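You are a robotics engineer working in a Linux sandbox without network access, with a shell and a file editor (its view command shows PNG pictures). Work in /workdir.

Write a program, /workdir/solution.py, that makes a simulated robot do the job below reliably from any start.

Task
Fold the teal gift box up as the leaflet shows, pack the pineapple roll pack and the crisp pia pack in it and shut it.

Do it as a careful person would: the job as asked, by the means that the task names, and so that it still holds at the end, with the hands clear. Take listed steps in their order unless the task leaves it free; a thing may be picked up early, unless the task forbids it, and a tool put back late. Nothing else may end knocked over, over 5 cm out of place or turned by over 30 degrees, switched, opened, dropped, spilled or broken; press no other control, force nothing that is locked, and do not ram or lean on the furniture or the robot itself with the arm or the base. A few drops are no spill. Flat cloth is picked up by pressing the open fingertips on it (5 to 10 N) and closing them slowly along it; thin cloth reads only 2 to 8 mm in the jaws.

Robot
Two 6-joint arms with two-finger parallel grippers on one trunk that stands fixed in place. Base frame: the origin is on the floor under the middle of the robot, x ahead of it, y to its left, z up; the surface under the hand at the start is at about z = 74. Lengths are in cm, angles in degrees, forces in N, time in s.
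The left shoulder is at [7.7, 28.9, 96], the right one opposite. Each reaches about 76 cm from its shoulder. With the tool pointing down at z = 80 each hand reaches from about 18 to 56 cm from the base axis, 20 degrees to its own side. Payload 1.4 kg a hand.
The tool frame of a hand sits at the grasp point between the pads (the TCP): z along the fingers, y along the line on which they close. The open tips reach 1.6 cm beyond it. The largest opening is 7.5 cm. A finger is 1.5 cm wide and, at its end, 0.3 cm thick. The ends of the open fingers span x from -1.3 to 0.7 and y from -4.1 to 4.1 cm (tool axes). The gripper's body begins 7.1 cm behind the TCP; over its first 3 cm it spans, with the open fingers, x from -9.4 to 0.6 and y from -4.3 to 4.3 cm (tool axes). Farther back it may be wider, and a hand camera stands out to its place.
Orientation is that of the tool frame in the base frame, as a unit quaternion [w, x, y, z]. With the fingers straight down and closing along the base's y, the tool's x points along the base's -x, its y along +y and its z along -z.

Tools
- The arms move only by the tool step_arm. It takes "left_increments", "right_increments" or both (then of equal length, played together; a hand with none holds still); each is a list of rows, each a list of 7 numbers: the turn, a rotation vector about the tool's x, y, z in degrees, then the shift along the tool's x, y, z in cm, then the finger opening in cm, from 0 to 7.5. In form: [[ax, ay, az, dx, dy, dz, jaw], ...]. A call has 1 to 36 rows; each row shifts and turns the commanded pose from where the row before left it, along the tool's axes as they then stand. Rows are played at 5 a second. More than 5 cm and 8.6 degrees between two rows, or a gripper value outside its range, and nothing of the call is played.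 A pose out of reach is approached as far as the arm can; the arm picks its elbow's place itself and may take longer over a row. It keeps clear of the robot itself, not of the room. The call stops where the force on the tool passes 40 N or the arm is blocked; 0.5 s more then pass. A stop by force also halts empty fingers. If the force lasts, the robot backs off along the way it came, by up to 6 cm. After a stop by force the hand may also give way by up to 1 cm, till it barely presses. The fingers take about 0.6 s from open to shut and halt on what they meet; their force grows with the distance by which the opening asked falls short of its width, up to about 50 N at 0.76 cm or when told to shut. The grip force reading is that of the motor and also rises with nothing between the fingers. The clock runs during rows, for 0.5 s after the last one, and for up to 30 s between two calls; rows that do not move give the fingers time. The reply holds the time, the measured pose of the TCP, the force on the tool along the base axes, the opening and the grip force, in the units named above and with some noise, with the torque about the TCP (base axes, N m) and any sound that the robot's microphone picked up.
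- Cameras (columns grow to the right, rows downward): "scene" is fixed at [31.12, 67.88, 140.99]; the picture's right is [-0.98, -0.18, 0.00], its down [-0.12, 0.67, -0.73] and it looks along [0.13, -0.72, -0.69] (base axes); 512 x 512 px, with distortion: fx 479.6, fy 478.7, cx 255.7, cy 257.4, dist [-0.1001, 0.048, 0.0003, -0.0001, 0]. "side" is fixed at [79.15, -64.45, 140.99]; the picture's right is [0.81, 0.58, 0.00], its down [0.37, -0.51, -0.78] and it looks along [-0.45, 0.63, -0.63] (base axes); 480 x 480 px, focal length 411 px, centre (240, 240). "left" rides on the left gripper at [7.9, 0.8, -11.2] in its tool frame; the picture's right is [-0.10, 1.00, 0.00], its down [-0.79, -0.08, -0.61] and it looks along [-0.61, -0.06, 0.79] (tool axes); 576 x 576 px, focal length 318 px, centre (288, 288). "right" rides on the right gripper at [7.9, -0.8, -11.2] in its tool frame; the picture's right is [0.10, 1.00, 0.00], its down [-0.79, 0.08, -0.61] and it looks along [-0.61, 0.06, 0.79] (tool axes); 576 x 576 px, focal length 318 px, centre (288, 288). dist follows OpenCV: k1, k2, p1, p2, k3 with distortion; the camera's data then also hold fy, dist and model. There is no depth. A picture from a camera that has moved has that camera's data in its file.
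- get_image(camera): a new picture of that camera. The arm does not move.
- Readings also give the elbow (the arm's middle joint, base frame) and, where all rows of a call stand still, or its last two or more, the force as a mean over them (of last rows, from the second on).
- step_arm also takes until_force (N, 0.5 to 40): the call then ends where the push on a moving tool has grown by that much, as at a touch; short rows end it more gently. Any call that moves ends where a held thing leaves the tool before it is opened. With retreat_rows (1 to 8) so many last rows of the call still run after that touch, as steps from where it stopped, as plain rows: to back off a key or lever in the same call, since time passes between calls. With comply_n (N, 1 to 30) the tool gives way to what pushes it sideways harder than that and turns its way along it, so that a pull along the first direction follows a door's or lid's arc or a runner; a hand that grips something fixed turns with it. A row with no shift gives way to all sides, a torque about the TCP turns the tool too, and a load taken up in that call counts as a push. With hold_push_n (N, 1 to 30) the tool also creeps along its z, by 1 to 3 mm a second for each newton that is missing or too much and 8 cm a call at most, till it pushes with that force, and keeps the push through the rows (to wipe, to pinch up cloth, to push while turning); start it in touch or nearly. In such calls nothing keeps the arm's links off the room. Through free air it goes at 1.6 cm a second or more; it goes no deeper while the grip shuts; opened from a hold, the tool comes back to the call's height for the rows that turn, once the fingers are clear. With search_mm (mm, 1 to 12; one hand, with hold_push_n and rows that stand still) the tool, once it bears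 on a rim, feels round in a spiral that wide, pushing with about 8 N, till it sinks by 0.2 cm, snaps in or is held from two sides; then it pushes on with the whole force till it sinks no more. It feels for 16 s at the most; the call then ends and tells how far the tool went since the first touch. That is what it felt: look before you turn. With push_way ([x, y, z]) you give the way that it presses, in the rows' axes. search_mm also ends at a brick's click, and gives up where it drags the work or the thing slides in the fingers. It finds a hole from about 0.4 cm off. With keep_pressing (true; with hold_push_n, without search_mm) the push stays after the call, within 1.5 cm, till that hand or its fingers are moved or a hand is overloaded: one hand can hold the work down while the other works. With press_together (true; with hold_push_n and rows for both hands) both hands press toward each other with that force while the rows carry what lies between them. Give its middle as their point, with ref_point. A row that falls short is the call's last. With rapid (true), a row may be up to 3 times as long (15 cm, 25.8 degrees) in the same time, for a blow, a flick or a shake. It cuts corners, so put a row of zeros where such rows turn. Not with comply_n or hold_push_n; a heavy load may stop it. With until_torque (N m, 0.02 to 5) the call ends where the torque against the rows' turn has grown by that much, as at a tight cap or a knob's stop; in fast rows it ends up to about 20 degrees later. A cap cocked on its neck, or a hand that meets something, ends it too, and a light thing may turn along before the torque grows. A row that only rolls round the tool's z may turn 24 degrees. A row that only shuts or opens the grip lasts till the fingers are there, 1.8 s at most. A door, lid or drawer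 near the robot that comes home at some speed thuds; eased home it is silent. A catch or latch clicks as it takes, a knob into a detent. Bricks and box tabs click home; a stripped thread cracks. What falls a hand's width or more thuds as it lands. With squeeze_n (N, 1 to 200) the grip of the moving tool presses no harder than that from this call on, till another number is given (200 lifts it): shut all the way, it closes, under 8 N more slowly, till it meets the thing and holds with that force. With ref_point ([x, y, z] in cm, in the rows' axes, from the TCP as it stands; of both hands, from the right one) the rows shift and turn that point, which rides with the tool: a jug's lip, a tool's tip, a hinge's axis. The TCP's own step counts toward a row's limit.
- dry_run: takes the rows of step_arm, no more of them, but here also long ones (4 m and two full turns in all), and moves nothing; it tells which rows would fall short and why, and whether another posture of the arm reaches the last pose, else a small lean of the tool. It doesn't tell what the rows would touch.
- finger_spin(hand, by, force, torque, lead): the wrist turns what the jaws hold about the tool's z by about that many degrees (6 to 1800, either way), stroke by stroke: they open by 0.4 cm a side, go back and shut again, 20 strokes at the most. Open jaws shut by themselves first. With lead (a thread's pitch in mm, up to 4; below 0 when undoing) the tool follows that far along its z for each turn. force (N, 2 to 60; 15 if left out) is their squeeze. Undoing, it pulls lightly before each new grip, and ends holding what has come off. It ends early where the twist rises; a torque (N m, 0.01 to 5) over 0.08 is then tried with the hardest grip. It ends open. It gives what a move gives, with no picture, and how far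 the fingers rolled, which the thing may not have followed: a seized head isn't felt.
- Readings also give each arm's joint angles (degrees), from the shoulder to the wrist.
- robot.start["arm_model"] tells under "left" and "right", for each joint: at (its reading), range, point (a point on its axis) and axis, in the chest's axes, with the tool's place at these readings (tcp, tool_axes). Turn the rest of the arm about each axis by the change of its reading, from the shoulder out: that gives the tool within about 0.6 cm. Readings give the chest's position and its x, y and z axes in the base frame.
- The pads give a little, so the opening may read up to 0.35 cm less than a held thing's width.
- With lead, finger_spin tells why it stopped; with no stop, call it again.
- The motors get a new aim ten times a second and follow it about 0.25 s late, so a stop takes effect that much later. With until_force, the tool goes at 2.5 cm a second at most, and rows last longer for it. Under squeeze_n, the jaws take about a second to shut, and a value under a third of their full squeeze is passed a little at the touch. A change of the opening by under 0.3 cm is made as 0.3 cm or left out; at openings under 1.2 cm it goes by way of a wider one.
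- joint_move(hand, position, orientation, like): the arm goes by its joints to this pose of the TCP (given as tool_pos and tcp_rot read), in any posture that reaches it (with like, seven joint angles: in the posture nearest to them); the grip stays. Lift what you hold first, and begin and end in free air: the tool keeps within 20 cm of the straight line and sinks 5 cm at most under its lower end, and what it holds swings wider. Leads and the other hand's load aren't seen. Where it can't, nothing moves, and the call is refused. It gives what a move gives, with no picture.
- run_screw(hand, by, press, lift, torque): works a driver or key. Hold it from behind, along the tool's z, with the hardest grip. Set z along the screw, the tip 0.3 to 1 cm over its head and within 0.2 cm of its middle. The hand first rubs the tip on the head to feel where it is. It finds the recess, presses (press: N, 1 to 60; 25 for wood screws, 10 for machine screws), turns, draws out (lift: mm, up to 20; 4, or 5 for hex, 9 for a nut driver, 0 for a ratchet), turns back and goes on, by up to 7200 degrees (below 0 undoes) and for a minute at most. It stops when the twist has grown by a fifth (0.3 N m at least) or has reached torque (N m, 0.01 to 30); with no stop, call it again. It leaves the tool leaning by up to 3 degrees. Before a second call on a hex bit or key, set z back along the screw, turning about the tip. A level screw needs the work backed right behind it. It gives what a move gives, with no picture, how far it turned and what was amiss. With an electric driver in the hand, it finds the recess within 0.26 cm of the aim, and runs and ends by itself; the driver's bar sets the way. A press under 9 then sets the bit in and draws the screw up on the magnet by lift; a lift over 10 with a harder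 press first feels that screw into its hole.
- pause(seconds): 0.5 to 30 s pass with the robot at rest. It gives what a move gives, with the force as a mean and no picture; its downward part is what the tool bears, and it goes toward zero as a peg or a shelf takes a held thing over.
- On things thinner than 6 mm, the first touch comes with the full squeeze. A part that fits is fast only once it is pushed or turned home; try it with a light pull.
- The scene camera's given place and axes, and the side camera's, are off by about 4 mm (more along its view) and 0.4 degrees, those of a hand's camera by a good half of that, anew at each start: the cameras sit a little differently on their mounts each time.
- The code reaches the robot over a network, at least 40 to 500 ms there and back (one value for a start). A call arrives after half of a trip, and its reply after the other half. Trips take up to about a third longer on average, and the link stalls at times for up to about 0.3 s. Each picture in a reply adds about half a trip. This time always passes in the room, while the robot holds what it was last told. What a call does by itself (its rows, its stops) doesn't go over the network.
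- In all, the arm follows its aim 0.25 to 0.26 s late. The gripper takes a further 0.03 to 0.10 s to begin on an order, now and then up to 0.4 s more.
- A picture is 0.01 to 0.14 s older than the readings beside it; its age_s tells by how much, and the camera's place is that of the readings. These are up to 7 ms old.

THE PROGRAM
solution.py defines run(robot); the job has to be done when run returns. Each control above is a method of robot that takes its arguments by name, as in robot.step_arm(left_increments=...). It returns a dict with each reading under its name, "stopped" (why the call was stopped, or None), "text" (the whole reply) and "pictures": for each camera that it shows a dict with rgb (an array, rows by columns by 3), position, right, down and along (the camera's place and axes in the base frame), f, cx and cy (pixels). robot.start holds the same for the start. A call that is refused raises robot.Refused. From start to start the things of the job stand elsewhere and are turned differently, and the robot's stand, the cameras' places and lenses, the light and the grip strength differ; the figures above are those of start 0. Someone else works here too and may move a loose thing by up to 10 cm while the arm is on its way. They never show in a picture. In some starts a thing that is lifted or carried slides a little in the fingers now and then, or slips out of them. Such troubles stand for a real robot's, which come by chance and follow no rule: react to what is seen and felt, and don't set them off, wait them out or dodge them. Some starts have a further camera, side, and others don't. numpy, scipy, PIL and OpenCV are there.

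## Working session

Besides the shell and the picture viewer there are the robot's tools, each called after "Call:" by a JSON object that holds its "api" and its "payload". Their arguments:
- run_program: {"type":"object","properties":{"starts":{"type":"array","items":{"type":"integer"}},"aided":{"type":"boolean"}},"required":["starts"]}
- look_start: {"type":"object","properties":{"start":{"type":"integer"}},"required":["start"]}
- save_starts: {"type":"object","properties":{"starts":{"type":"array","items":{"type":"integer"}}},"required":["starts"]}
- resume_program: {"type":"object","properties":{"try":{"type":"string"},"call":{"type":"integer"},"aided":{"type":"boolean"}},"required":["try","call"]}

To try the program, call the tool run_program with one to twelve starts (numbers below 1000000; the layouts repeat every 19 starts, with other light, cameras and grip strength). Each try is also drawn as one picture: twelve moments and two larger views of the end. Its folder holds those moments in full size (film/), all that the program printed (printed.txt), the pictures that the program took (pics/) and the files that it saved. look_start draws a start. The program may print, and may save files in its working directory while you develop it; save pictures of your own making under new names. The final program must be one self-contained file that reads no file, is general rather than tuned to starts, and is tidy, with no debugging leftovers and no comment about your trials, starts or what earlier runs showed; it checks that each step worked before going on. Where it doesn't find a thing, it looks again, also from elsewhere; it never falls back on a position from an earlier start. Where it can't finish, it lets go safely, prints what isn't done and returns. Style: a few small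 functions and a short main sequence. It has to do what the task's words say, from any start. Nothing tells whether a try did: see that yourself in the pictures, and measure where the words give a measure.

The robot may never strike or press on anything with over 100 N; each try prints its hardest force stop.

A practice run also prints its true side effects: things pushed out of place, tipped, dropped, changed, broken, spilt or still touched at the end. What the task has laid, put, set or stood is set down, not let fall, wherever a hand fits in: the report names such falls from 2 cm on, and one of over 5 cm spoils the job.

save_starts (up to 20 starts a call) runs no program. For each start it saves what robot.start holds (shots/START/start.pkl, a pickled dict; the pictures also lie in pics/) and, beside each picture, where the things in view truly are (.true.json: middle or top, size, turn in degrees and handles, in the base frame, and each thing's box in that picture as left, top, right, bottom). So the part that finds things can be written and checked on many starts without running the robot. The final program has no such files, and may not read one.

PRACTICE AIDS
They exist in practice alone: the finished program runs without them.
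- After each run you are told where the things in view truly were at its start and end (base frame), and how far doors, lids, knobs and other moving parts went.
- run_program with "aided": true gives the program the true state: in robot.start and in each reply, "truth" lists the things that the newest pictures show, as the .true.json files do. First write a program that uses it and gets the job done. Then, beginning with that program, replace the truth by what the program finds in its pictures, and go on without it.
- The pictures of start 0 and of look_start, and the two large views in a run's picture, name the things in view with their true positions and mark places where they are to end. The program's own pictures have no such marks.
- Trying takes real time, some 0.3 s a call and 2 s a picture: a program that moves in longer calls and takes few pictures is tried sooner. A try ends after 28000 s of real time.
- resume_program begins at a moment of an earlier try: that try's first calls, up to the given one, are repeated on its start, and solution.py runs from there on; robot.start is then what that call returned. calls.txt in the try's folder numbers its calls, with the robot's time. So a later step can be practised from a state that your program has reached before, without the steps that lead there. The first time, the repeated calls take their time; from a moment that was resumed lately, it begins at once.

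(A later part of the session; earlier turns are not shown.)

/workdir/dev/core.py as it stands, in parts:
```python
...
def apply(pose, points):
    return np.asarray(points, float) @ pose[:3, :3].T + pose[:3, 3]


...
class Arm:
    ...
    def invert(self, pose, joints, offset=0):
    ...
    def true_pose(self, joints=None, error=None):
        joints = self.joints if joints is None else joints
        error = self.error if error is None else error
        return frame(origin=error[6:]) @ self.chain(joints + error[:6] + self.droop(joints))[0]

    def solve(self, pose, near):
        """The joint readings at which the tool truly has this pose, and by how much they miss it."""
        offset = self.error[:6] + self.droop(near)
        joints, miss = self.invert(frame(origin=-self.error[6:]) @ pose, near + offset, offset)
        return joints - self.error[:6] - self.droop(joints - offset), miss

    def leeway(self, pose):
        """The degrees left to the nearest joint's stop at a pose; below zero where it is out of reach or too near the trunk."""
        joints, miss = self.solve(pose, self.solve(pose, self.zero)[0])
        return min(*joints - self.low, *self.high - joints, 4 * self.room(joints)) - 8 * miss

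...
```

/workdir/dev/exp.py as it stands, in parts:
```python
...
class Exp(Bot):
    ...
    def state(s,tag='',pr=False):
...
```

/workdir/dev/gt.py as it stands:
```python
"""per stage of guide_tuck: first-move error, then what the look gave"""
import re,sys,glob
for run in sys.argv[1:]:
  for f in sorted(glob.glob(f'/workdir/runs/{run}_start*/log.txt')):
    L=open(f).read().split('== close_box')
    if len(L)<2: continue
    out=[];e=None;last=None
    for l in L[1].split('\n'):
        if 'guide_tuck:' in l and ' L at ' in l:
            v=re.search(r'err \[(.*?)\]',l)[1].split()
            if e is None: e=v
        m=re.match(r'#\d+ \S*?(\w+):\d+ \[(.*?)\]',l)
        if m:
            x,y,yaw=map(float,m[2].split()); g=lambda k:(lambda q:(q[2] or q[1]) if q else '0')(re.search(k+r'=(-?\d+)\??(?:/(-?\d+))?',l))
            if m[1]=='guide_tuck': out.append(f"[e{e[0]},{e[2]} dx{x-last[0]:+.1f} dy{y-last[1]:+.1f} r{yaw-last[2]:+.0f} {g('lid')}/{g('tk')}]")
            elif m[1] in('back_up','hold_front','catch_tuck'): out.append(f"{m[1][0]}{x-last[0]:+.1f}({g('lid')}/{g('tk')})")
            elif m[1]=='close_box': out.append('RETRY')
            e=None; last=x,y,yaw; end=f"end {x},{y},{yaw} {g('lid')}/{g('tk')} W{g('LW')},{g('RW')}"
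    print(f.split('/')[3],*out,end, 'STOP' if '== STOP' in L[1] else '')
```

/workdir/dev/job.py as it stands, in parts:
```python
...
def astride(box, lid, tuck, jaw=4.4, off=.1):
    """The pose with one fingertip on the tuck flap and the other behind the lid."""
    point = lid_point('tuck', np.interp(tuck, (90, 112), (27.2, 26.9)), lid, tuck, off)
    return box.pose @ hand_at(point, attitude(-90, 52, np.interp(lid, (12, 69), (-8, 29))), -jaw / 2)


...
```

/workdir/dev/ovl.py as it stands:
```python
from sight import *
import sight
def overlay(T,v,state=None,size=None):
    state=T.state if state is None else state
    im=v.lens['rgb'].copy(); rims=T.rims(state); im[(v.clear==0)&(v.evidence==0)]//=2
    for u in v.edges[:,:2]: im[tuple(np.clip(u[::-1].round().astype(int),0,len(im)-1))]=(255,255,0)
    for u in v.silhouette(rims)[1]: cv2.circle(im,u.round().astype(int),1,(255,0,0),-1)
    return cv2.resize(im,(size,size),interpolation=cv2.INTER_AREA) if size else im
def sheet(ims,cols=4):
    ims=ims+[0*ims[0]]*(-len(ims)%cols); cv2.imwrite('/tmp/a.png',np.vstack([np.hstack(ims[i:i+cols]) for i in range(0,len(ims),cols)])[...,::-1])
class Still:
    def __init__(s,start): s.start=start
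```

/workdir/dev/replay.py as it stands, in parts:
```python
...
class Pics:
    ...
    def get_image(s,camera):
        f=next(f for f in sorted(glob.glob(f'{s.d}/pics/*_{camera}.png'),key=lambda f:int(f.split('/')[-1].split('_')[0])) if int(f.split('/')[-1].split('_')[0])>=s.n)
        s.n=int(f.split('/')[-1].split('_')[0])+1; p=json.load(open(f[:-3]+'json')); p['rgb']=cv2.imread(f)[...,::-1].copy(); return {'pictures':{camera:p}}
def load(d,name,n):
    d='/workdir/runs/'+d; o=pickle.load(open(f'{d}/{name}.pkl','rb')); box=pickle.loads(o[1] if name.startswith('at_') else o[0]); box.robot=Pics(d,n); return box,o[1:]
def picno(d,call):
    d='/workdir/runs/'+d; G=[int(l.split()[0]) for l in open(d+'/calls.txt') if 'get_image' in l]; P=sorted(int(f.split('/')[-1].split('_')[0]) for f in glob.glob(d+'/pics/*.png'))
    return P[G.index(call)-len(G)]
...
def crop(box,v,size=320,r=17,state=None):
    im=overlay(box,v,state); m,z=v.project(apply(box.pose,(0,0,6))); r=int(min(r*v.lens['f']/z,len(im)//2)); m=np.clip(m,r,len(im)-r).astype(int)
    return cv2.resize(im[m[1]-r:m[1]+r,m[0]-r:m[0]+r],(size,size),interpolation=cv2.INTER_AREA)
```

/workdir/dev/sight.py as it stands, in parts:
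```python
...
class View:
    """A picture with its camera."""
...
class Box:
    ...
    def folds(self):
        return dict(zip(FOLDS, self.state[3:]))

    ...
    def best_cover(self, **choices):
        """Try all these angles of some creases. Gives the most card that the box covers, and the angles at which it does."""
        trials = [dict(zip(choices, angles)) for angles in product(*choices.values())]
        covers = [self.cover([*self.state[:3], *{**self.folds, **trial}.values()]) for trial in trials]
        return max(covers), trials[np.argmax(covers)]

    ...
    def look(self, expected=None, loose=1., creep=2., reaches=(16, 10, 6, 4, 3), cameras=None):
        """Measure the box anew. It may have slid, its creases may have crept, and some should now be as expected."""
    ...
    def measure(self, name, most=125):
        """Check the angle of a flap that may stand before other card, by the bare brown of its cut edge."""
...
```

Call:
{"api": "run_program", "payload": {"starts": [146,136,142,145], "aided": true}}

```text
start 146: the program ran to its end; ended at 996 s after 695 calls; force stops 0; side effects: none; picture: runs/156_start146/film.png
truly, at the start (base frame, cm): teal gift box middle [39.0, 6.1, 74.1], turned -84.0 degrees; pineapple roll pack middle [51.3, 38.8, 74.9], turned 54.0 degrees; teal gift box inside top [39.4, 6.1, 74.3], turned -84.0 degrees; crisp pia pack middle [45.7, -29.1, 74.9], turned -45.0 degrees; teal gift box right front ear middle [31.3, -5.4, 74.1], turned to -0.0 degrees (shut 90.0, open 0.0); teal gift box right wall top middle [40.5, -8.6, 74.1], turned to 0.0 degrees (shut 90.0, open 0.0); teal gift box right inner wall middle [40.9, -11.9, 74.1], turned to 0.0 degrees (shut 90.0, open 0.0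); teal gift box right outer wall middle [40.2, -5.2, 74.1], turned to -0.0 degrees (shut 90.0, open 0.0); teal gift box left front ear middle [29.1, 15.8, 74.1], turned to -0.0 degrees (shut 90.0, open 0.0); teal gift box left outer wall middle [37.8, 17.4, 74.1], turned to -0.0 degrees (shut 90.0, open 0.0); teal gift box front wall middle [30.1, 5.2, 74.1], turned to 0.0 degrees (shut 90.0, open 0.0); teal gift box left wall top middle [37.5, 20.8, 74.1], turned to 0.0 degrees (shut 90.0, open 0.0); teal gift box left inner wall middle [37.1, 24.1, 74.1], turned to 0.0 degrees (shut 90.0, open 0.0); teal gift box right back ear middle [48.9, -3.6, 74.1], turned to 0.0 degrees (shut 90.0, open 0.0); teal gift box left back ear middle [46.7, 17.6, 74.1], turned to 0.0 degrees (shut 90.0, open 0.0); teal gift box back wall middle [47.9, 7.0, 74.1], turned to -0.0 degrees (shut 90.0, open 0.0)
truly, at the end (base frame, cm): teal gift box left wall top middle [41.4, 7.9, 80.3], turned to 84.9 degrees (shut 90.0, open 0.0); teal gift box right wall top middle [42.8, -8.1, 80.3], turned to 87.5 degrees (shut 90.0, open 0.0); teal gift box left outer wall middle [41.4, 8.2, 77.2], turned to 89.6 degrees (shut 90.0, open 0.0); teal gift box right outer wall middle [42.8, -8.5, 77.2], turned to 89.5 degrees (shut 90.0, open 0.0); teal gift box left inner wall middle [41.4, 7.5, 77.3], turned to 94.4 degrees (shut 90.0, open 0.0); teal gift box right lid wing middle [42.7, -7.2, 77.8], turned to 92.5 degrees (shut 90.0, open 0.0); teal gift box right inner wall middle [42.8, -7.7, 77.3], turned to 91.8 degrees (shut 90.0, open 0.0); teal gift box lid middle [42.1, -0.1, 80.0], turned to 91.0 degrees (shut 90.0, open 0.0); teal gift box front wall middle [36.2, -0.7, 77.2],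 turned to 89.2 degrees (shut 90.0, open 0.0); teal gift box back wall middle [47.9, 0.4, 77.2], turned to 91.2 degrees (shut 90.0, open 0.0)
truly, parts that move: teal gift box right front ear turns from 90 (shut) to 0 (open) degrees: -0 at the start, -25.5 to 156.2 on the way, 89.5 at the end; teal gift box right wall top turns from 90 (shut) to 0 (open) degrees: 0 at the start, -0.2 to 99.3 on the way, 87.5 at the end; teal gift box right inner wall turns from 90 (shut) to 0 (open) degrees: 0 at the start, 0 to 104.9 on the way, 91.8 at the end; teal gift box right outer wall turns from 90 (shut) to 0 (open) degrees: -0 at the start, -0.6 to 90.4 on the way, 89.5 at the end; teal gift box left front ear turns from 90 (shut) to 0 (open) degrees: -0 at the start, -23.8 to 157.1 on the way, 89.5 at the end; teal gift box left outer wall turns from 90 (shut) to 0 (open) degrees: -0 at the start, -0.1 to 90.5 on the way, 89.6 at the end; teal gift box front wall turns from 90 (shut) to 0 (open) degrees: 0 at the start, 0 to 146.6 on the way, 89.2 at the end; teal gift box left wall top turns from 90 (shut) to 0 (open) degrees: 0 at the start, 0 to 99.1 on the way, 84.9 at the end

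start 136: the program ran to its end; ended at 1287 s after 742 calls; force stops 0; side effects: none; picture: runs/156_start136/film.png
truly, at the start (base frame, cm): teal gift box middle [37.6, -14.7, 74.1], turned -78.0 degrees; pineapple roll pack middle [49.4, 26.7, 74.9], turned -61.0 degrees; teal gift box inside top [38.0, -14.6, 74.3], turned -78.0 degrees; crisp pia pack middle [59.5, -35.0, 74.9], turned -114.0 degrees; teal gift box right front ear middle [31.1, -26.8, 74.1], turned to -0.0 degrees (shut 90.0, open 0.0); teal gift box right inner wall middle [41.3, -32.4, 74.1], turned to 0.0 degrees (shut 90.0, open 0.0); teal gift box right wall top middle [40.6, -29.1, 74.1], turned to 0.0 degrees (shut 90.0, open 0.0); teal gift box right outer wall middle [39.9, -25.8, 74.1], turned to -0.0 degrees (shut 90.0, open 0.0); teal gift box front wall middle [28.9, -16.5, 74.1], turned to 0.0 degrees (shut 90.0, open 0.0)
truly, at the end (base frame, cm): teal gift box right wall top middle [42.8, -8.1, 80.3], turned to 87.7 degrees (shut 90.0, open 0.0); teal gift box left wall top middle [42.1, 7.9, 80.3], turned to 87.0 degrees (shut 90.0, open 0.0); teal gift box right outer wall middle [42.8, -8.5, 77.2], turned to 89.5 degrees (shut 90.0, open 0.0); teal gift box left outer wall middle [42.1, 8.2, 77.2], turned to 89.6 degrees (shut 90.0, open 0.0); teal gift box right lid wing middle [42.8, -7.2, 77.8], turned to 92.1 degrees (shut 90.0, open 0.0); teal gift box right inner wall middle [42.8, -7.8, 77.3], turned to 91.6 degrees (shut 90.0, open 0.0); teal gift box left inner wall middle [42.1, 7.5, 77.3], turned to 92.3 degrees (shut 90.0, open 0.0); teal gift box left lid wing middle [42.2, 6.9, 77.8], turned to 93.7 degrees (shut 90.0,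 open 0.0); teal gift box lid middle [42.5, -0.1, 80.0], turned to 91.0 degrees (shut 90.0, open 0.0); teal gift box front wall middle [36.5, -0.4, 77.2], turned to 89.2 degrees (shut 90.0, open 0.0); teal gift box back wall middle [48.3, 0.1, 77.2], turned to 91.2 degrees (shut 90.0, open 0.0)
truly, parts that move: teal gift box right front ear turns from 90 (shut) to 0 (open) degrees: -0 at the start, -27.1 to 152.8 on the way, 89.5 at the end; teal gift box right inner wall turns from 90 (shut) to 0 (open) degrees: 0 at the start, 0 to 106 on the way, 91.6 at the end; teal gift box right wall top turns from 90 (shut) to 0 (open) degrees: 0 at the start, 0 to 98.9 on the way, 87.7 at the end; teal gift box right outer wall turns from 90 (shut) to 0 (open) degrees: -0 at the start, -0.1 to 90.4 on the way, 89.5 at the end; teal gift box front wall turns from 90 (shut) to 0 (open) degrees: 0 at the start, 0 to 147.7 on the way, 89.2 at the end; teal gift box right back ear turns from 90 (shut) to 0 (open) degrees: 0 at the start, -22.3 to 160.9 on the way, 89.6 at the end; teal gift box back wall turns from 90 (shut) to 0 (open) degrees: -0 at the start, -0.1 to 146.4 on the way, 91.2 at the end; teal gift box left front ear turns from 90 (shut) to 0 (open) degrees: -0 at the start, -27.2 to 153.2 on the way, 89.5 at the end

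start 142: the program ran to its end; ended at 1102 s after 720 calls; force stops 0; side effects: none; picture: runs/156_start142/film.png
truly, at the start (base frame, cm): teal gift box middle [33.3, 14.0, 74.1], turned -105.0 degrees; pineapple roll pack middle [38.6, 42.9, 74.9], turned -148.0 degrees; teal gift box inside top [33.7, 13.8, 74.3], turned -105.0 degrees; crisp pia pack middle [37.7, -31.3, 74.9], turned 93.0 degrees; teal gift box right inner wall middle [28.6, -3.5, 74.1], turned to 0.0 degrees (shut 90.0, open 0.0); teal gift box right wall top middle [29.5, -0.3, 74.1], turned to 0.0 degrees (shut 90.0, open 0.0); teal gift box right outer wall middle [30.3, 2.9, 74.1], turned to -0.0 degrees (shut 90.0, open 0.0); teal gift box right front ear middle [22.0, 6.0, 74.1], turned to -0.0 degrees (shut 90.0, open 0.0); teal gift box left front ear middle [27.6, 26.5, 74.1], turned to -0.0 degrees (shut 90.0, open 0.0); teal gift box right back ear middle [39.1, 1.4, 74.1], turned to 0.0 degrees (shut 90.0, open 0.0); teal gift box left outer wall middle [36.3, 25.0, 74.1], turned to -0.0 degrees (shut 90.0, open 0.0); teal gift box left wall top middle [37.2, 28.2, 74.1], turned to 0.0 degrees (shut 90.0, open 0.0); teal gift box left inner wall middle [38.0, 31.4, 74.1], turned to 0.0 degrees (shut 90.0, open 0.0); teal gift box front wall middle [24.7, 16.3, 74.1], turned to 0.0 degrees (shut 90.0, open 0.0); teal gift box left back ear middle [44.6, 21.9, 74.1], turned to 0.0 degrees (shut 90.0, open 0.0); teal gift box right lid wing middle [48.1, 0.2, 74.1], turned to 0.0 degrees (shut 90.0, open 0.0)
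truly, at the end (base frame, cm): teal gift box left wall top middle [41.2, 8.0, 80.3], turned to 83.0 degrees (shut 90.0, open 0.0); teal gift box right wall top middle [43.4, -7.9, 80.3], turned to 86.3 degrees (shut 90.0, open 0.0); teal gift box left outer wall middle [41.2, 8.3, 77.2], turned to 89.6 degrees (shut 90.0, open 0.0); teal gift box left inner wall middle [41.3, 7.6, 77.3], turned to 96.3 degrees (shut 90.0, open 0.0); teal gift box right outer wall middle [43.4, -8.3, 77.2], turned to 89.6 degrees (shut 90.0, open 0.0); teal gift box right lid wing middle [43.3, -7.0, 77.8], turned to 92.2 degrees (shut 90.0, open 0.0); teal gift box right inner wall middle [43.3, -7.6, 77.3], turned to 93.0 degrees (shut 90.0, open 0.0); teal gift box lid middle [42.3, 0.0, 80.0], turned to 91.1 degrees (shut 90.0, open 0.0); teal gift box front wall middle [36.4, -0.8, 77.2], turned to 89.2 degrees (shut 90.0, open 0.0); teal gift box tuck flap middle [36.7, -0.7, 77.1], turned to 88.5 degrees (shut 90.0, open 0.0); teal gift box back wall middle [48.1, 0.8, 77.2], turned to 91.2 degrees (shut 90.0, open 0.0)
truly, parts that move: teal gift box right inner wall turns from 90 (shut) to 0 (open) degrees: 0 at the start, 0 to 106.9 on the way, 93 at the end; teal gift box right wall top turns from 90 (shut) to 0 (open) degrees: 0 at the start, 0 to 98.4 on the way, 86.3 at the end; teal gift box right outer wall turns from 90 (shut) to 0 (open) degrees: -0 at the start, -0.1 to 90.4 on the way, 89.6 at the end; teal gift box right front ear turns from 90 (shut) to 0 (open) degrees: -0 at the start, -27.4 to 152.9 on the way, 89.5 at the end; teal gift box left front ear turns from 90 (shut) to 0 (open) degrees: -0 at the start, -26.7 to 157.1 on the way, 89.5 at the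 end; teal gift box right back ear turns from 90 (shut) to 0 (open) degrees: 0 at the start, -23.6 to 155.9 on the way, 89.5 at the end; teal gift box left outer wall turns from 90 (shut) to 0 (open) degrees: -0 at the start, -0.1 to 90.4 on the way, 89.6 at the end; teal gift box left wall top turns from 90 (shut) to 0 (open) degrees: 0 at the start, 0 to 92 on the way, 83 at the end

start 145: the program ran to its end; ended at 1137 s after 696 calls; force stops 0; side effects: none; picture: runs/156_start145/film.png
truly, at the start (base frame, cm): teal gift box middle [32.6, -0.7, 74.1], turned -144.0 degrees; pineapple roll pack middle [53.5, 28.8, 74.9], turned -47.0 degrees; teal gift box inside top [32.8, -1.0, 74.3], turned -144.0 degrees; crisp pia pack middle [29.5, -30.9, 74.9], turned -66.0 degrees; teal gift box right lid wing middle [35.2, -20.7, 74.1], turned to 0.0 degrees (shut 90.0, open 0.0); teal gift box right back ear middle [29.1, -14.0, 74.1], turned to 0.0 degrees (shut 90.0, open 0.0); teal gift box lid middle [42.9, -15.1, 74.1], turned to -0.0 degrees (shut 90.0, open 0.0); teal gift box back wall middle [37.8, -8.0, 74.1], turned to -0.0 degrees (shut 90.0, open 0.0); teal gift box tuck flap middle [47.8, -21.9, 74.1], turned to -0.0 degrees (shut 90.0, open 0.0); teal gift box right outer wall middle [23.3, -7.3, 74.1], turned to -0.0 degrees (shut 90.0, open 0.0); teal gift box left lid wing middle [50.6, -9.7, 74.1], turned to 0.0 degrees (shut 90.0, open 0.0); teal gift box front wall middle [27.4, 6.6, 74.1], turned to 0.0 degrees (shut 90.0, open 0.0); teal gift box right wall top middle [20.5, -9.3, 74.1], turned to -0.0 degrees (shut 90.0, open 0.0); teal gift box right inner wall middle [17.8, -11.2, 74.1], turned to -0.0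 degrees (shut 90.0, open 0.0); teal gift box left back ear middle [46.3, -1.7, 74.1], turned to 0.0 degrees (shut 90.0, open 0.0); teal gift box left front ear middle [36.0, 12.7, 74.1], turned to -0.0 degrees (shut 90.0, open 0.0)
truly, at the end (base frame, cm): teal gift box right wall top middle [43.3, -9.3, 80.3], turned to 87.1 degrees (shut 90.0, open 0.0); teal gift box left wall top middle [42.0, 6.7, 80.3], turned to 85.6 degrees (shut 90.0, open 0.0); teal gift box right outer wall middle [43.3, -9.7, 77.2], turned to 89.6 degrees (shut 90.0, open 0.0); teal gift box right lid wing middle [43.3, -8.4, 77.8], turned to 93.8 degrees (shut 90.0, open 0.0); teal gift box right inner wall middle [43.3, -8.9, 77.3], turned to 92.2 degrees (shut 90.0, open 0.0); teal gift box left outer wall middle [42.0, 7.0, 77.2], turned to 89.6 degrees (shut 90.0, open 0.0); teal gift box left lid wing middle [42.1, 5.9, 77.8], turned to 89.0 degrees (shut 90.0, open 0.0); teal gift box left inner wall middle [42.1, 6.3, 77.3], turned to 93.7 degrees (shut 90.0, open 0.0); teal gift box lid middle [42.7, -1.3, 80.0], turned to 91.1 degrees (shut 90.0, open 0.0); teal gift box front wall middle [36.8, -1.8, 77.2], turned to 89.2 degrees (shut 90.0, open 0.0); teal gift box back wall middle [48.5, -0.9, 77.2], turned to 91.2 degrees (shut 90.0, open 0.0)
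truly, parts that move: teal gift box right lid wing turns from 90 (shut) to 0 (open) degrees: 0 at the start, -4.4 to 172 on the way, 93.8 at the end; teal gift box right back ear turns from 90 (shut) to 0 (open) degrees: 0 at the start, -23.5 to 157.4 on the way, 89.8 at the end; teal gift box lid turns from 90 (shut) to 0 (open) degrees: -0 at the start, -3.7 to 91.1 on the way, 91.1 at the end; teal gift box back wall turns from 90 (shut) to 0 (open) degrees: -0 at the start, -0 to 146.9 on the way, 91.2 at the end; teal gift box tuck flap turns from 90 (shut) to 0 (open) degrees: -0 at the start, -3.2 to 124.6 on the way, 88.5 at the end; teal gift box right outer wall turns from 90 (shut) to 0 (open) degrees: -0 at the start, -0.1 to 90.4 on the way, 89.6 at the end; teal gift box left lid wing turns from 90 (shut) to 0 (open) degrees: 0 at the start, 0 to 164.2 on the way, 89 at the end; teal gift box front wall turns from 90 (shut) to 0 (open) degrees: 0 at the start, 0 to 147.3 on the way, 89.2 at the end
```

```bash
cd /workdir; dev/py dev/gt.py 156 | cut -c1-260; cat > dev/rr.py <<'EOF'
"""replay looks of an unaided run with the state of a harness run"""
from replay import *
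def relook(box,d,call,*a,**k):
    n=picno(d,call); P=Pics('/workdir/runs/'+d,n)
    for cam in box.cameras:
        p=P.get_image(cam)['pictures'][cam]
        if cam in box.hands:
            H=box.hands[cam]; pose=View(cam,p).given@np.linalg.inv(box.given_mounts[cam])
            H.joints=H.invert(pose,H.invert(pose,H.zero)[0])[0]
    box.robot=Pics('/workdir/runs/'+d,n); box.look(*a,**k)
    inv=np.linalg.inv(box.pose)
    print(call,box.state[:3].round(1),{n:round(v) for n,v in box.folds.items() if n not in box.fixed},*[f'{s} {apply(inv,H.tip()).round(1)}' for s,H in box.hands.items()])
    return [crop(box,v) for v in box.views]
EOF
cat > /tmp/r1.py <<'EOF'
from rr import *
box,_=load('156_start146','at_close_box',0); d='155_start146'; ims=[]
G=[int(l.split()[0]) for l in open(f'/workdir/runs/{d}/calls.txt') if 'get_image' in l]; print([g for g in G if g>640 and g-1 not in G][:8])
relook(box,d,[g for g in G if g<671][-4],loose=2)
relook(box,d,677)
box.hands['left'].push=np.ones(3)
relook(box,d,690,{'lid':2,'tuck':102},loose=1.5)
relook(box,d,698)
L=box.hands['left']
for c,l in (706,17),(713,35),(720,54):
    want=apply(astride(box,l,117),TIP); ims+=relook(box,d,c,{'lid':l,'tuck':117}); print('  want',apply(np.linalg.inv(box.pose),want).round(1),'sprung',box.best_cover(tuck=range(40, 76, 5))[0] - box.best_cover(tuck=range(95, 131, 5))[0])
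box.hands['left'].push=np.zeros(3)
ims+=relook(box,d,730,{name: max(angle, -5) for name, angle in box.folds.items() if abs(angle) > 8}, loose=1.5)
sheet(ims)
EOF
cp /tmp/r1.py dev/r1.py; dev/py dev/r1.py
```

```text
156_start136 c+0.6(6/98) h-0.2(4/98) [e-0.1,-0.3 dx+0.3 dy+0.2 r-3 13/116] [e1.1,0.5 dx-0.2 dy+0.0 r+2 26/121] [e1.6,1.9 dx+0.2 dy+0.0 r-2 47/120] b-0.6(50/117) [e0.3,0.3 dx-0.1 dy+0.0 r+0 65/118] end 42.1,-0.3,2.3 91/89 W94,93 
156_start142 c+1.1(7/100) h-0.2(6/103) [e0.,-0.5 dx+0.0 dy+0.1 r+0 9/122] [e1.3,0.2 dx-0.2 dy+0.1 r+1 28/124] [e0.9,0.5 dx+0.0 dy+0.2 r+0 48/126] b-0.4(51/124) [e0.4,0.2 dx+0.0 dy+0.1 r-0 66/124] end 42.3,0.2,7.9 91/90 W95,94 
156_start145 c+1.2(8/95) h+0.1(8/95) [e-0.1,-0.5 dx+0.0 dy-0.1 r+0 14/120] [e0.9,0.1 dx-0.1 dy+0.0 r-0 25/122] [e0.9,0.5 dx+0.0 dy+0.0 r+0 45/123] b-0.1(49/119) [e0.4,0.3 dx+0.0 dy+0.0 r+0 64/121] end 42.5,-1.3,4.6 91/90 W89,94 
156_start146 c+1.0(7/102) h+0.0(7/103) [e-0.2,-0.6 dx+0.0 dy+0.0 r+1 10/124] [e0.9,0.2 dx+0.0 dy+0.1 r+0 25/124] [e0.8,0.4 dx+0.0 dy-0.1 r-0 45/127] b-0.5(47/127) [e0.6,0.4 dx-0.1 dy+0.0 r-0 63/128] end 42.4,-0.4,5.3 91/90 W96,92 
[641, 659, 677, 690, 698, 706, 713, 720]
667 [42.1  0.5  1.7] {'lid': -1, 'tuck': 3, 'left wing': 96, 'right wing': 92} left [-7.5 24.6 23.1] right [ -9.1 -25.2  23.6]
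677 [42.4  0.5  1. ] {'lid': -1, 'tuck': 4, 'left wing': 96, 'right wing': 93} left [-8.1 24.6 23.1] right [ 6.2 -4.8 20.7]
690 [44.3 -1.3 -6.3] {'lid': 6, 'tuck': 100, 'left wing': 96, 'right wing': 93} left [ 2.7  4.4 16.1] right [ -7.8 -24.9  23.2]
698 [44.5 -1.2 -5.9] {'lid': 5, 'tuck': 100, 'left wing': 96, 'right wing': 93} left [ 2.6  4.3 16.1] right [-5.5 -2.   4.5]
706 [44.4 -2.6 -5.3] {'lid': -1, 'tuck': 111, 'left wing': 95, 'right wing': 93} left [ 3.5  3.7 15. ] right [-5.5 -0.5  4.5]
  want [ 2.2  3.4 14.8] sprung -19.74683993270412
713 [44.2 -4.2 -3.8] {'lid': 16, 'tuck': 114, 'left wing': 96, 'right wing': 93} left [ 1.2  3.6 14. ] right [-5.5  1.3  4.5]
  want [-0.2  3.6 13. ] sprung -21.244871826429062
720 [44.6 -6.1 -1.3] {'lid': 28, 'tuck': 112, 'left wing': 96, 'right wing': 93} left [-0.7  3.4 12.6] right [-5.9  3.4  4.5]
  want [-2.5  4.  10.4] sprung -22.393778865739364
730 [44.3 -6.2  0.4] {'lid': 17, 'tuck': 67, 'left wing': 94, 'right wing': 97} left [-10.4  31.2  23. ] right [-10.7 -19.1  23.1]
```

View /tmp/a.png

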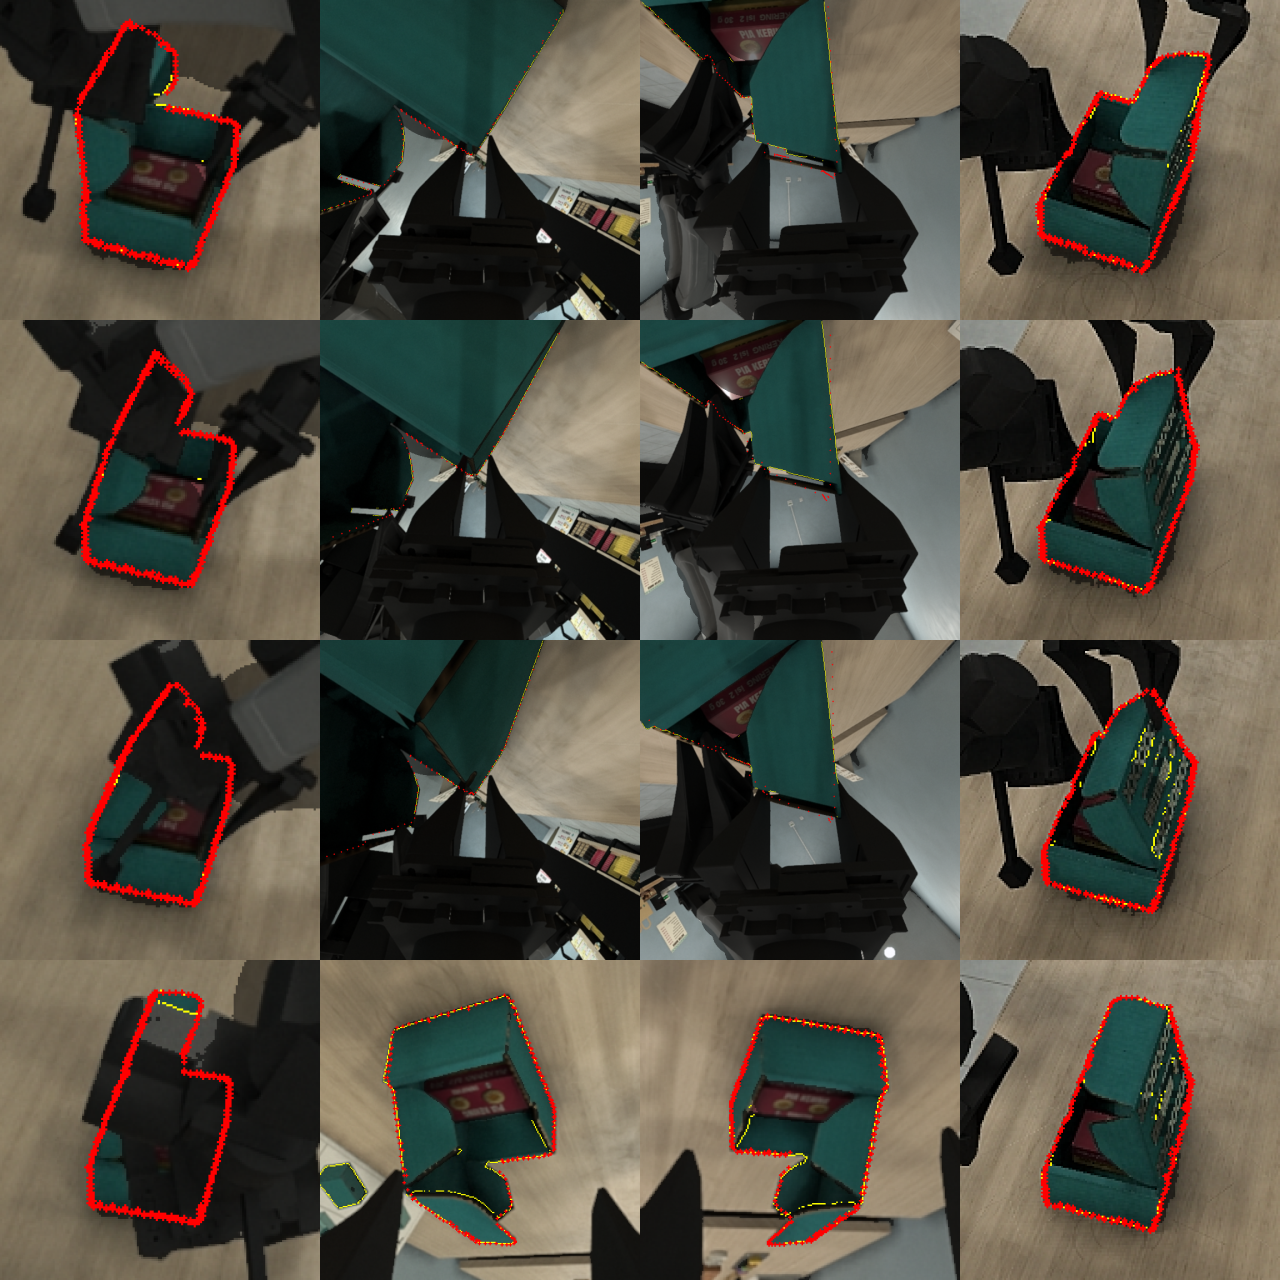

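```bash
cd /workdir; cat > dev/r2.py <<'EOF'
from rr import *
box,_=load('156_start146','at_close_box',0); L=box.hands['left']; print(L.low,L.high)
for st in (42.4,.5,1),(43.3,0,3),(44.5,-1.2,-5.9),(44.2,-4.2,-3.8),(44.3,-6.2,.4),(42,2,6),(41,3,10),(40,3,10):
    box.state[:3]=st; o=[]
    for l,t in (1,103),(16,117),(35,117),(54,117),(69,114):
        p=astride(box,l,t); j,m=L.solve(p,L.solve(p,L.zero)[0]); o.append(f'{L.leeway(p):5.1f} j{np.argmin(np.minimum(j-L.low,L.high-j))} {(apply(L.true_pose(j),TIP)-apply(p,TIP)).round(1)}')
    print(st,*o)
EOF
dev/py dev/r2.py; for f in runs/150_start*/log.txt runs/156_start*/log.txt; do sed -n '/== close_box/,$p' $f | grep -E "^#.*(hold_tuck|catch_tuck)" | sed -E 's/^#[0-9]+ \S+ (\[[^]]*\]).*/\1/' | tr '\n' ' '; echo; done; sed -n '/== close_box/,$p' runs/156_start136/log.txt | cut -c1-140 | head -44
```

```text
[-145.  -85.   22.  -85.    5. -115.] [170. 115. 172.  85. 175. 115.]
(42.4, 0.5, 1)  36.7 j4 [-0.  0. -0.]  38.2 j4 [-0.  0. -0.]  44.6 j4 [-0.  0. -0.]  37.1 j2 [-0.  0. -0.]  23.0 j2 [-0.  0. -0.]
(43.3, 0, 3)  37.5 j4 [-0.  0. -0.]  39.1 j4 [-0.  0.  0.]  46.1 j4 [-0.  0. -0.]  38.7 j2 [-0.  0. -0.]  24.8 j2 [-0.  0. -0.]
(44.5, -1.2, -5.9)  25.9 j3 [-0.  0. -0.]  36.1 j4 [-0.  0. -0.]  40.7 j4 [-0.  0. -0.]  46.0 j4 [-0.  0. -0.]  38.4 j2 [-0.  0. -0.]
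(44.2, -4.2, -3.8)  33.6 j3 [-0.  0. -0.]  38.0 j4 [-0.  0. -0.]  44.1 j4 [-0.  0. -0.]  49.5 j4 [-0.  0. -0.]  35.4 j2 [-0.  0. -0.]
(44.3, -6.2, 0.4)  39.0 j4 [-0.  0. -0.]  40.9 j4 [-0.  0. -0.]  48.5 j4 [-0.  0. -0.]  45.8 j2 [-0.  0. -0.]  32.3 j2 [-0.  0. -0.]
(42, 2, 6)  37.9 j4 [-0.  0.  0.]  39.7 j4 [-0.  0.  0.]  47.2 j4 [-0.  0. -0.]  30.5 j2 [-0.  0. -0.]  16.8 j2 [-0.  0. -0.]
(41, 3, 10)  39.2 j4 [-0.  0. -0.]  41.4 j4 [-0.  0. -0.]  43.8 j2 [-0.  0. -0.]  22.8 j2 [-0.  0. -0.]   9.8 j2 [-0.  0. -0.]
(40, 3, 10)  39.4 j4 [-0.  0. -0.]  41.6 j4 [-0.  0. -0.]  39.8 j2 [-0.  0.  0.]  18.9 j2 [-0.  0. -0.]   6.1 j2 [-0.  0. -0.]
[41.7 -0.2  0.7] [42.3 -0.7  5.7] 
[43.6  0.3  4.6] [44.2  0.3  8.7] 
[42.8  0.1 -0.6] [43.6 -0.2  3. ] 
[42.3  0.3  0.5] [43.1 -0.2  2.3] 
[42.2  0.2  1.3] [42.8 -0.2  5.5] 
[42.3  0.3  1.5] [43.3 -0.3  4.1] 
[42.1  0.2 -0.4] [43.5 -0.5  4. ] 
[41.8 -0.1  1.1] [43.2 -0.9  4.1] 
[42.8  0.1 -0.7] [44.9 -1.1  0.8] 
[43.1 -0.   0.3] [43.5 -0.4  4.2] 

[42.1  0.3  1.8] [42.6 -0.2  4.5] 
[42.2  0.1  0.1] [42.8 -0.4  4.6] 
[41.8  0.1  1.8] [42.9 -0.2  5.5] 
[41.5 -0.   0.4] [42.7 -0.9  4.2] 
[41.9  0.1  3. ] [42.9 -0.4  5. ] 
== close_box after call 651 t=1110.3
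#652 close_box>shut_lid:708 [42.   0.1  0.3] d[-0.4 -0.1 -0.7] q0.84 LT=81/87 LI=98/92 RT=81/88 RI=98/92 LW=94. RW=93.
#656 close_box>shut_lid:709 [42.1  0.1  0.3] d[-0.3 -0.1 -0.7] q0.83 LT=81/87 LI=98/92 RT=81/88 RI=98/92 LW=94. RW=93.
  660 1120.7 bend_tuck>hold_tuck:565 R at [  6.2 -10.9  20.7] err [-0.  -0.1  0.2] w 3.36/0.1 F [-1. -1.  0.] gap 1.0
  661 1123.1 bend_tuck>hold_tuck:567 R at [ 6.3 -4.8 20.2] err [ 0.  -0.  -0.3] w 3.36/0.1 F [ 5. -1. -0.] gap 1.2
  662 1124.3 bend_tuck>hold_tuck:568 R at [ 6.3 -4.8 20.5] err [-0.  0.  0.] w 3.36/0.1 F [ 5. -0. -1.] gap 1.1
  663 1126.1 hold_tuck>clamp:67 R at [ 6.2 -4.8 20.6] err [-0.1  0.   0.1] w 0.21/52.2 F [ 4. -1.  0.] gap 1.0
  664 1128.0 bend_tuck>hold_tuck:570 R at [ 6.1 -4.8 20.5] err [-0.1 -0.   0.1] w 0.21/52.1 F [ 1. -1.  3.] gap 2.3
#665 bend_tuck>hold_tuck:571 [42.2  0.1  0.1] d[-0.3 -0.1  0.1] q0.82 LT=81/87 LI=98/92 RT=81/88 RI=98/92 LW=94. RW=93.
  669 1135.7 catch_tuck>bend_tuck:605 R at [ 2.6 -4.4 17.3] err [-0.5  0.4  0.4] w 0.24/51.9 F [-3.  1.  4.] gap 2.1
  670 1136.9 catch_tuck>bend_tuck:606 R at [ 2.7 -4.4 17.3] err [-0.4  0.4  0.4] w 0.24/52.2 F [-1.  1.  6.] gap 2.9
  672 1146.8 guide_tuck>catch_tuck:670 L at [ 4.9  1.8 18.1] err [-0.  -0.2  0.4] w 5.81/0.1 F [-5. -0. -2.] gap 0.8
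  673 1148.1 guide_tuck>catch_tuck:671 L at [ 5.4  2.1 17.9] err [0.5 0.1 0.1] w 5.81/0.2 F [-0.  1.  1.] gap 1.4
  674 1149.3 guide_tuck>catch_tuck:671 L at [ 5.   1.9 18. ] err [ 0.1 -0.1  0.2] w 5.81/0.0 F [ 4. -0.  1.] gap 0.9
  675 1151.6 guide_tuck>catch_tuck:673 L at [ 5.4  2.2 16.8] err [0.2 0.2 0.3] w 5.81/0.1 F [0. 0. 6.] gap 3.1
  676 1153.2 guide_tuck>catch_tuck:674 R at [ 3.2 -4.9 17. ] err [ 0.  -0.1 -0.4] w 1.65/0.1 F [ 2.  0. -3.] gap 0.6
  677 1155.9 guide_tuck>catch_tuck:675 R at [ 2.  -9.7 17. ] err [-0.1 -0.1 -0.2] w 1.65/0.0 F [ 2.  1. -3.] gap 0.8
  678 1161.7 catch_tuck>withdraw:59 R at [ -8.5 -25.1  22.9] err [-0.2 -0.  -0.1] w 7.49/0.1 F [-3.  1. -3.] gap 0.5
#679 guide_tuck>catch_tuck:680 [42.8 -0.4  4.6] d[-0.4 -0.3 -0.4] q0.83 LT=81/87 LI=98/92 RT=81/88 RI=98/92 lid=6. LW=95. RW=93. tk=98.
  683 1167.2 steady>hold_front:626 R at [-7.5 -6.8  7.6] err [-0.4 -0.  -0.2] w 3.60/0.1 F [ 0. -1.  2.] gap 0.5
  684 1168.4 steady>hold_front:627 R at [-6.7 -6.9  8. ] err [ 0.4 -0.   0.2] w 3.60/0.0 F [-3. -1.  1.] gap 0.9
  685 1170.8 steady>hold_front:628 R at [-5.5 -2.1  4.7] err [ 0.  -0.1  0.2] w 3.60/0.0 F [-1. -2.  2.] gap 0.8
  686 1172.6 steady>hold_front:630 R at [-5.5 -2.   4.7] err [ 0.  -0.   0.2] w 1.71/0.1 F [-2. -2.  2.] gap 0.8
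#687 steady>hold_front:631 [42.6 -0.6  6.4] d[-0.7 -0.5  1.4] q0.85 LT=81/87 LI=98/92 RT=81/88 lid=4. LW=95. RW=93. tk=98.
  691 1179.9 shut_lid>guide_tuck:692 L at [ 2.3  2.2 14.6] err [-0.1  0.2 -0.3] w 4.41/0.0 F [ 4. -0.  3.] gap 0.8
  692 1181.2 shut_lid>guide_tuck:694 L at [ 2.4  2.2 14.7] err [ 0.   0.2 -0.2] w 4.41/0.5 F [ 4. -1.  3.] gap 0.6
#694 shut_lid>guide_tuck:697 [42.9 -0.4  3.9] d[-0.4 -0.3 -1.1] q0.86 LT=81/87 LI=98/92 RT=81/88 RI=98/92 lid=13. LW=94. RW=93. tk=116.
  698 1204.0 shut_lid>guide_tuck:692 L at [ 0.8  1.9 13.5] err [1.1 0.  0.5] w 4.41/0.1 F [ 4. -1.  2.] gap 1.7
  699 1205.2 shut_lid>guide_tuck:694 L at [ 0.2  1.9 13.3] err [ 0.5 -0.   0.3] w 4.44/2.2 F [ 4. -2.  2.] gap 2.8
  700 1206.4 shut_lid>guide_tuck:694 L at [-0.   2.  13.1] err [ 0.3 -0.   0.1] w 4.44/2.3 F [ 0. -0.  3.] gap 4.2
#701 shut_lid>guide_tuck:697 [42.7 -0.4  5.6] d[-0.6 -0.3  0.6] q0.87 LT=81/87 LI=98/92 RT=81/88 RI=98/92 lid=26. LW=94. RW=93. tk=121.
  705 1212.1 shut_lid>guide_tuck:692 L at [-0.5  2.  12.2] err [1.6 0.2 1.9] w 4.41/1.3 F [-1.  1.  1.] gap 2.7
! #705 shut_lid>guide_tuck:692 stopped in row 11 (left hand): the held thing left the tool; the commanded pose is now the measured one []
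  706 1213.1 shut_lid>guide_tuck:692 R at [-5.3 -1.8  4.6] err [0.1 0.1 0.1] w 1.71/0.6 F [-2. -2.  3.] gap 0.7
  707 1216.1 shut_lid>guide_tuck:692 L at [-1.2  2.  11. ] err [0.8 0.1 0.6] w 4.44/2.4 F [ 1. -1.  2.] gap 1.3
  708 1217.3 shut_lid>guide_tuck:694 L at [-1.4  2.  10.8] err [0.7 0.  0.5] w 4.44/2.2 F [-0.  0.  5.] gap 3.1
  709 1218.5 shut_lid>guide_tuck:694 L at [-1.6  1.9 10.7] err [ 0.5 -0.   0.3] w 4.44/2.4 F [-0.  1.  5.] gap 4.0
#710 shut_lid>guide_tuck:697 [42.9 -0.4  3.8] d[-0.4 -0.3 -1.2] q0.85 LT=81/87 LI=98/92 RT=81/88 lid=47. LW=94. RW=93. tk=117/120
  714 1224.0 guide_tuck>steady:652 R at [ -5.3 -15.1  11.3] err [ 0.7 -0.   0.3] w 2.42/0.0 F [-0.  1. -2.] gap 0.8
  715 1228.2 steady>back_up:640 R at [ 8.1 -0.9  3.6] err [-0.1  0.3  0.3] w 0.00/39.7 F [-7. -2.  0.] gap 0.8
  716 1230.6 steady>back_up:641 R at [ 6.8 -1.2  3. ] err [ 0.5  0.  -0.3] w 0.00/39.3 F [ 7.  0. -2.] gap 0.9
  717 1231.8 steady>back_up:642 R at [ 6.4 -1.3  3.2] err [ 0.1 -0.1 -0.1] w 0.00/39.3 F [ 5.  1. -0.] gap 1.2
#718 steady>back_up:643 [42.3 -0.5  3.5] d[-0.4 -0.3 -0.5] q0.90 LT=81/87 LI=98/92 RT=81/88 lid=48/50 LW=94. RW=93. tk=117.
  722 1238.4 shut_lid>guide_tuck:692 L at [-2.6  2.1  8.3] err [0.3 0.1 0.3] w 4.44/1.8 F [-2.  1.  5.] gap 1.7
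```

```bash
cd /workdir; cat > dev/r1.py <<'EOF'
from rr import *
box,_=load('156_start146','at_close_box',0); d='155_start146'; ims=[]
L=box.hands['left']; box.state[:3]=44.3,-6.2,.4
relook(box,d,730,{'lid':17,'tuck':67},loose=1.5)
relook(box,d,738); box.measure('tuck',most=96); print(box['tuck'])
ims+=relook(box,d,747)
ims+=relook(box,d,760,{'lid':7,'tuck':97},loose=1.5)
relook(box,d,769)
ims+=relook(box,d,778,{'lid':20,'tuck':117})
relook(box,d,788,{'lid':17,'tuck':67},loose=1.5)
relook(box,d,796)
relook(box,d,806)
ims+=relook(box,d,820,{'lid':7,'tuck':97},loose=1.5)
relook(box,d,828)
relook(box,d,836,{'lid':20,'tuck':117})
sheet(ims)
EOF
dev/py dev/r1.py
```

```text
730 [44.3 -6.2  0.4] {'lid': 17, 'tuck': 67, 'left wing': 97, 'right wing': 92} left [-10.4  31.2  23. ] right [-10.7 -19.   23.1]
738 [44.3 -6.2  0.5] {'lid': 17, 'tuck': 67, 'left wing': 96, 'right wing': 92} left [-10.3  31.2  23. ] right [-10.7 -19.   23.1]
66.55579710656623
747 [44.3 -6.3 -0.1] {'lid': 17, 'tuck': 67, 'left wing': 96, 'right wing': 93} left [-10.6  31.2  23. ] right [ 0.  -4.7 17. ]
760 [ 45.9 -11.4 -14.1] {'lid': 14, 'tuck': 60, 'left wing': 97, 'right wing': 93} left [ 0.3  8.1 15.1] right [ -8.5 -16.3  23.3]
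769 [ 46.  -11.5 -14.2] {'lid': 14, 'tuck': 59, 'left wing': 96, 'right wing': 93} left [ 0.2  8.1 15.1] right [-5.3 -2.1  4.4]
778 [ 44.3 -16.6 -25.8] {'lid': 15, 'tuck': 61, 'left wing': 96, 'right wing': 93} left [-0.   7.5 14.5] right [-5.4  2.3  4.6]
788 [ 44.4 -16.7 -26.8] {'lid': 12, 'tuck': 60, 'left wing': 96, 'right wing': 93} left [-28.1  32.3  23. ] right [ -5.5 -12.3  23.2]
796 [ 44.4 -16.7 -26.9] {'lid': 12, 'tuck': 60, 'left wing': 96, 'right wing': 94} left [-28.1  32.3  23. ] right [ -5.5 -12.3  23.2]
806 [ 44.6 -16.8 -26.5] {'lid': 13, 'tuck': 60, 'left wing': 96, 'right wing': 94} left [-28.2  32.5  23. ] right [ 0.6 -4.8 17.7]
820 [ 43.3 -23.2 -37.9] {'lid': 10, 'tuck': 111, 'left wing': 96, 'right wing': 94} left [ 1.   9.5 15.2] right [-6.4 -7.4 23.2]
828 [ 43.3 -23.2 -38.5] {'lid': 12, 'tuck': 111, 'left wing': 96, 'right wing': 94} left [ 0.9  9.5 15.2] right [-5.4 -2.1  4.8]
836 [ 41.9 -27.6 -50.4] {'lid': 10, 'tuck': 56, 'left wing': 95, 'right wing': 94} left [-1.1  6.2 15.6] right [-7.3  0.8  4.9]
```

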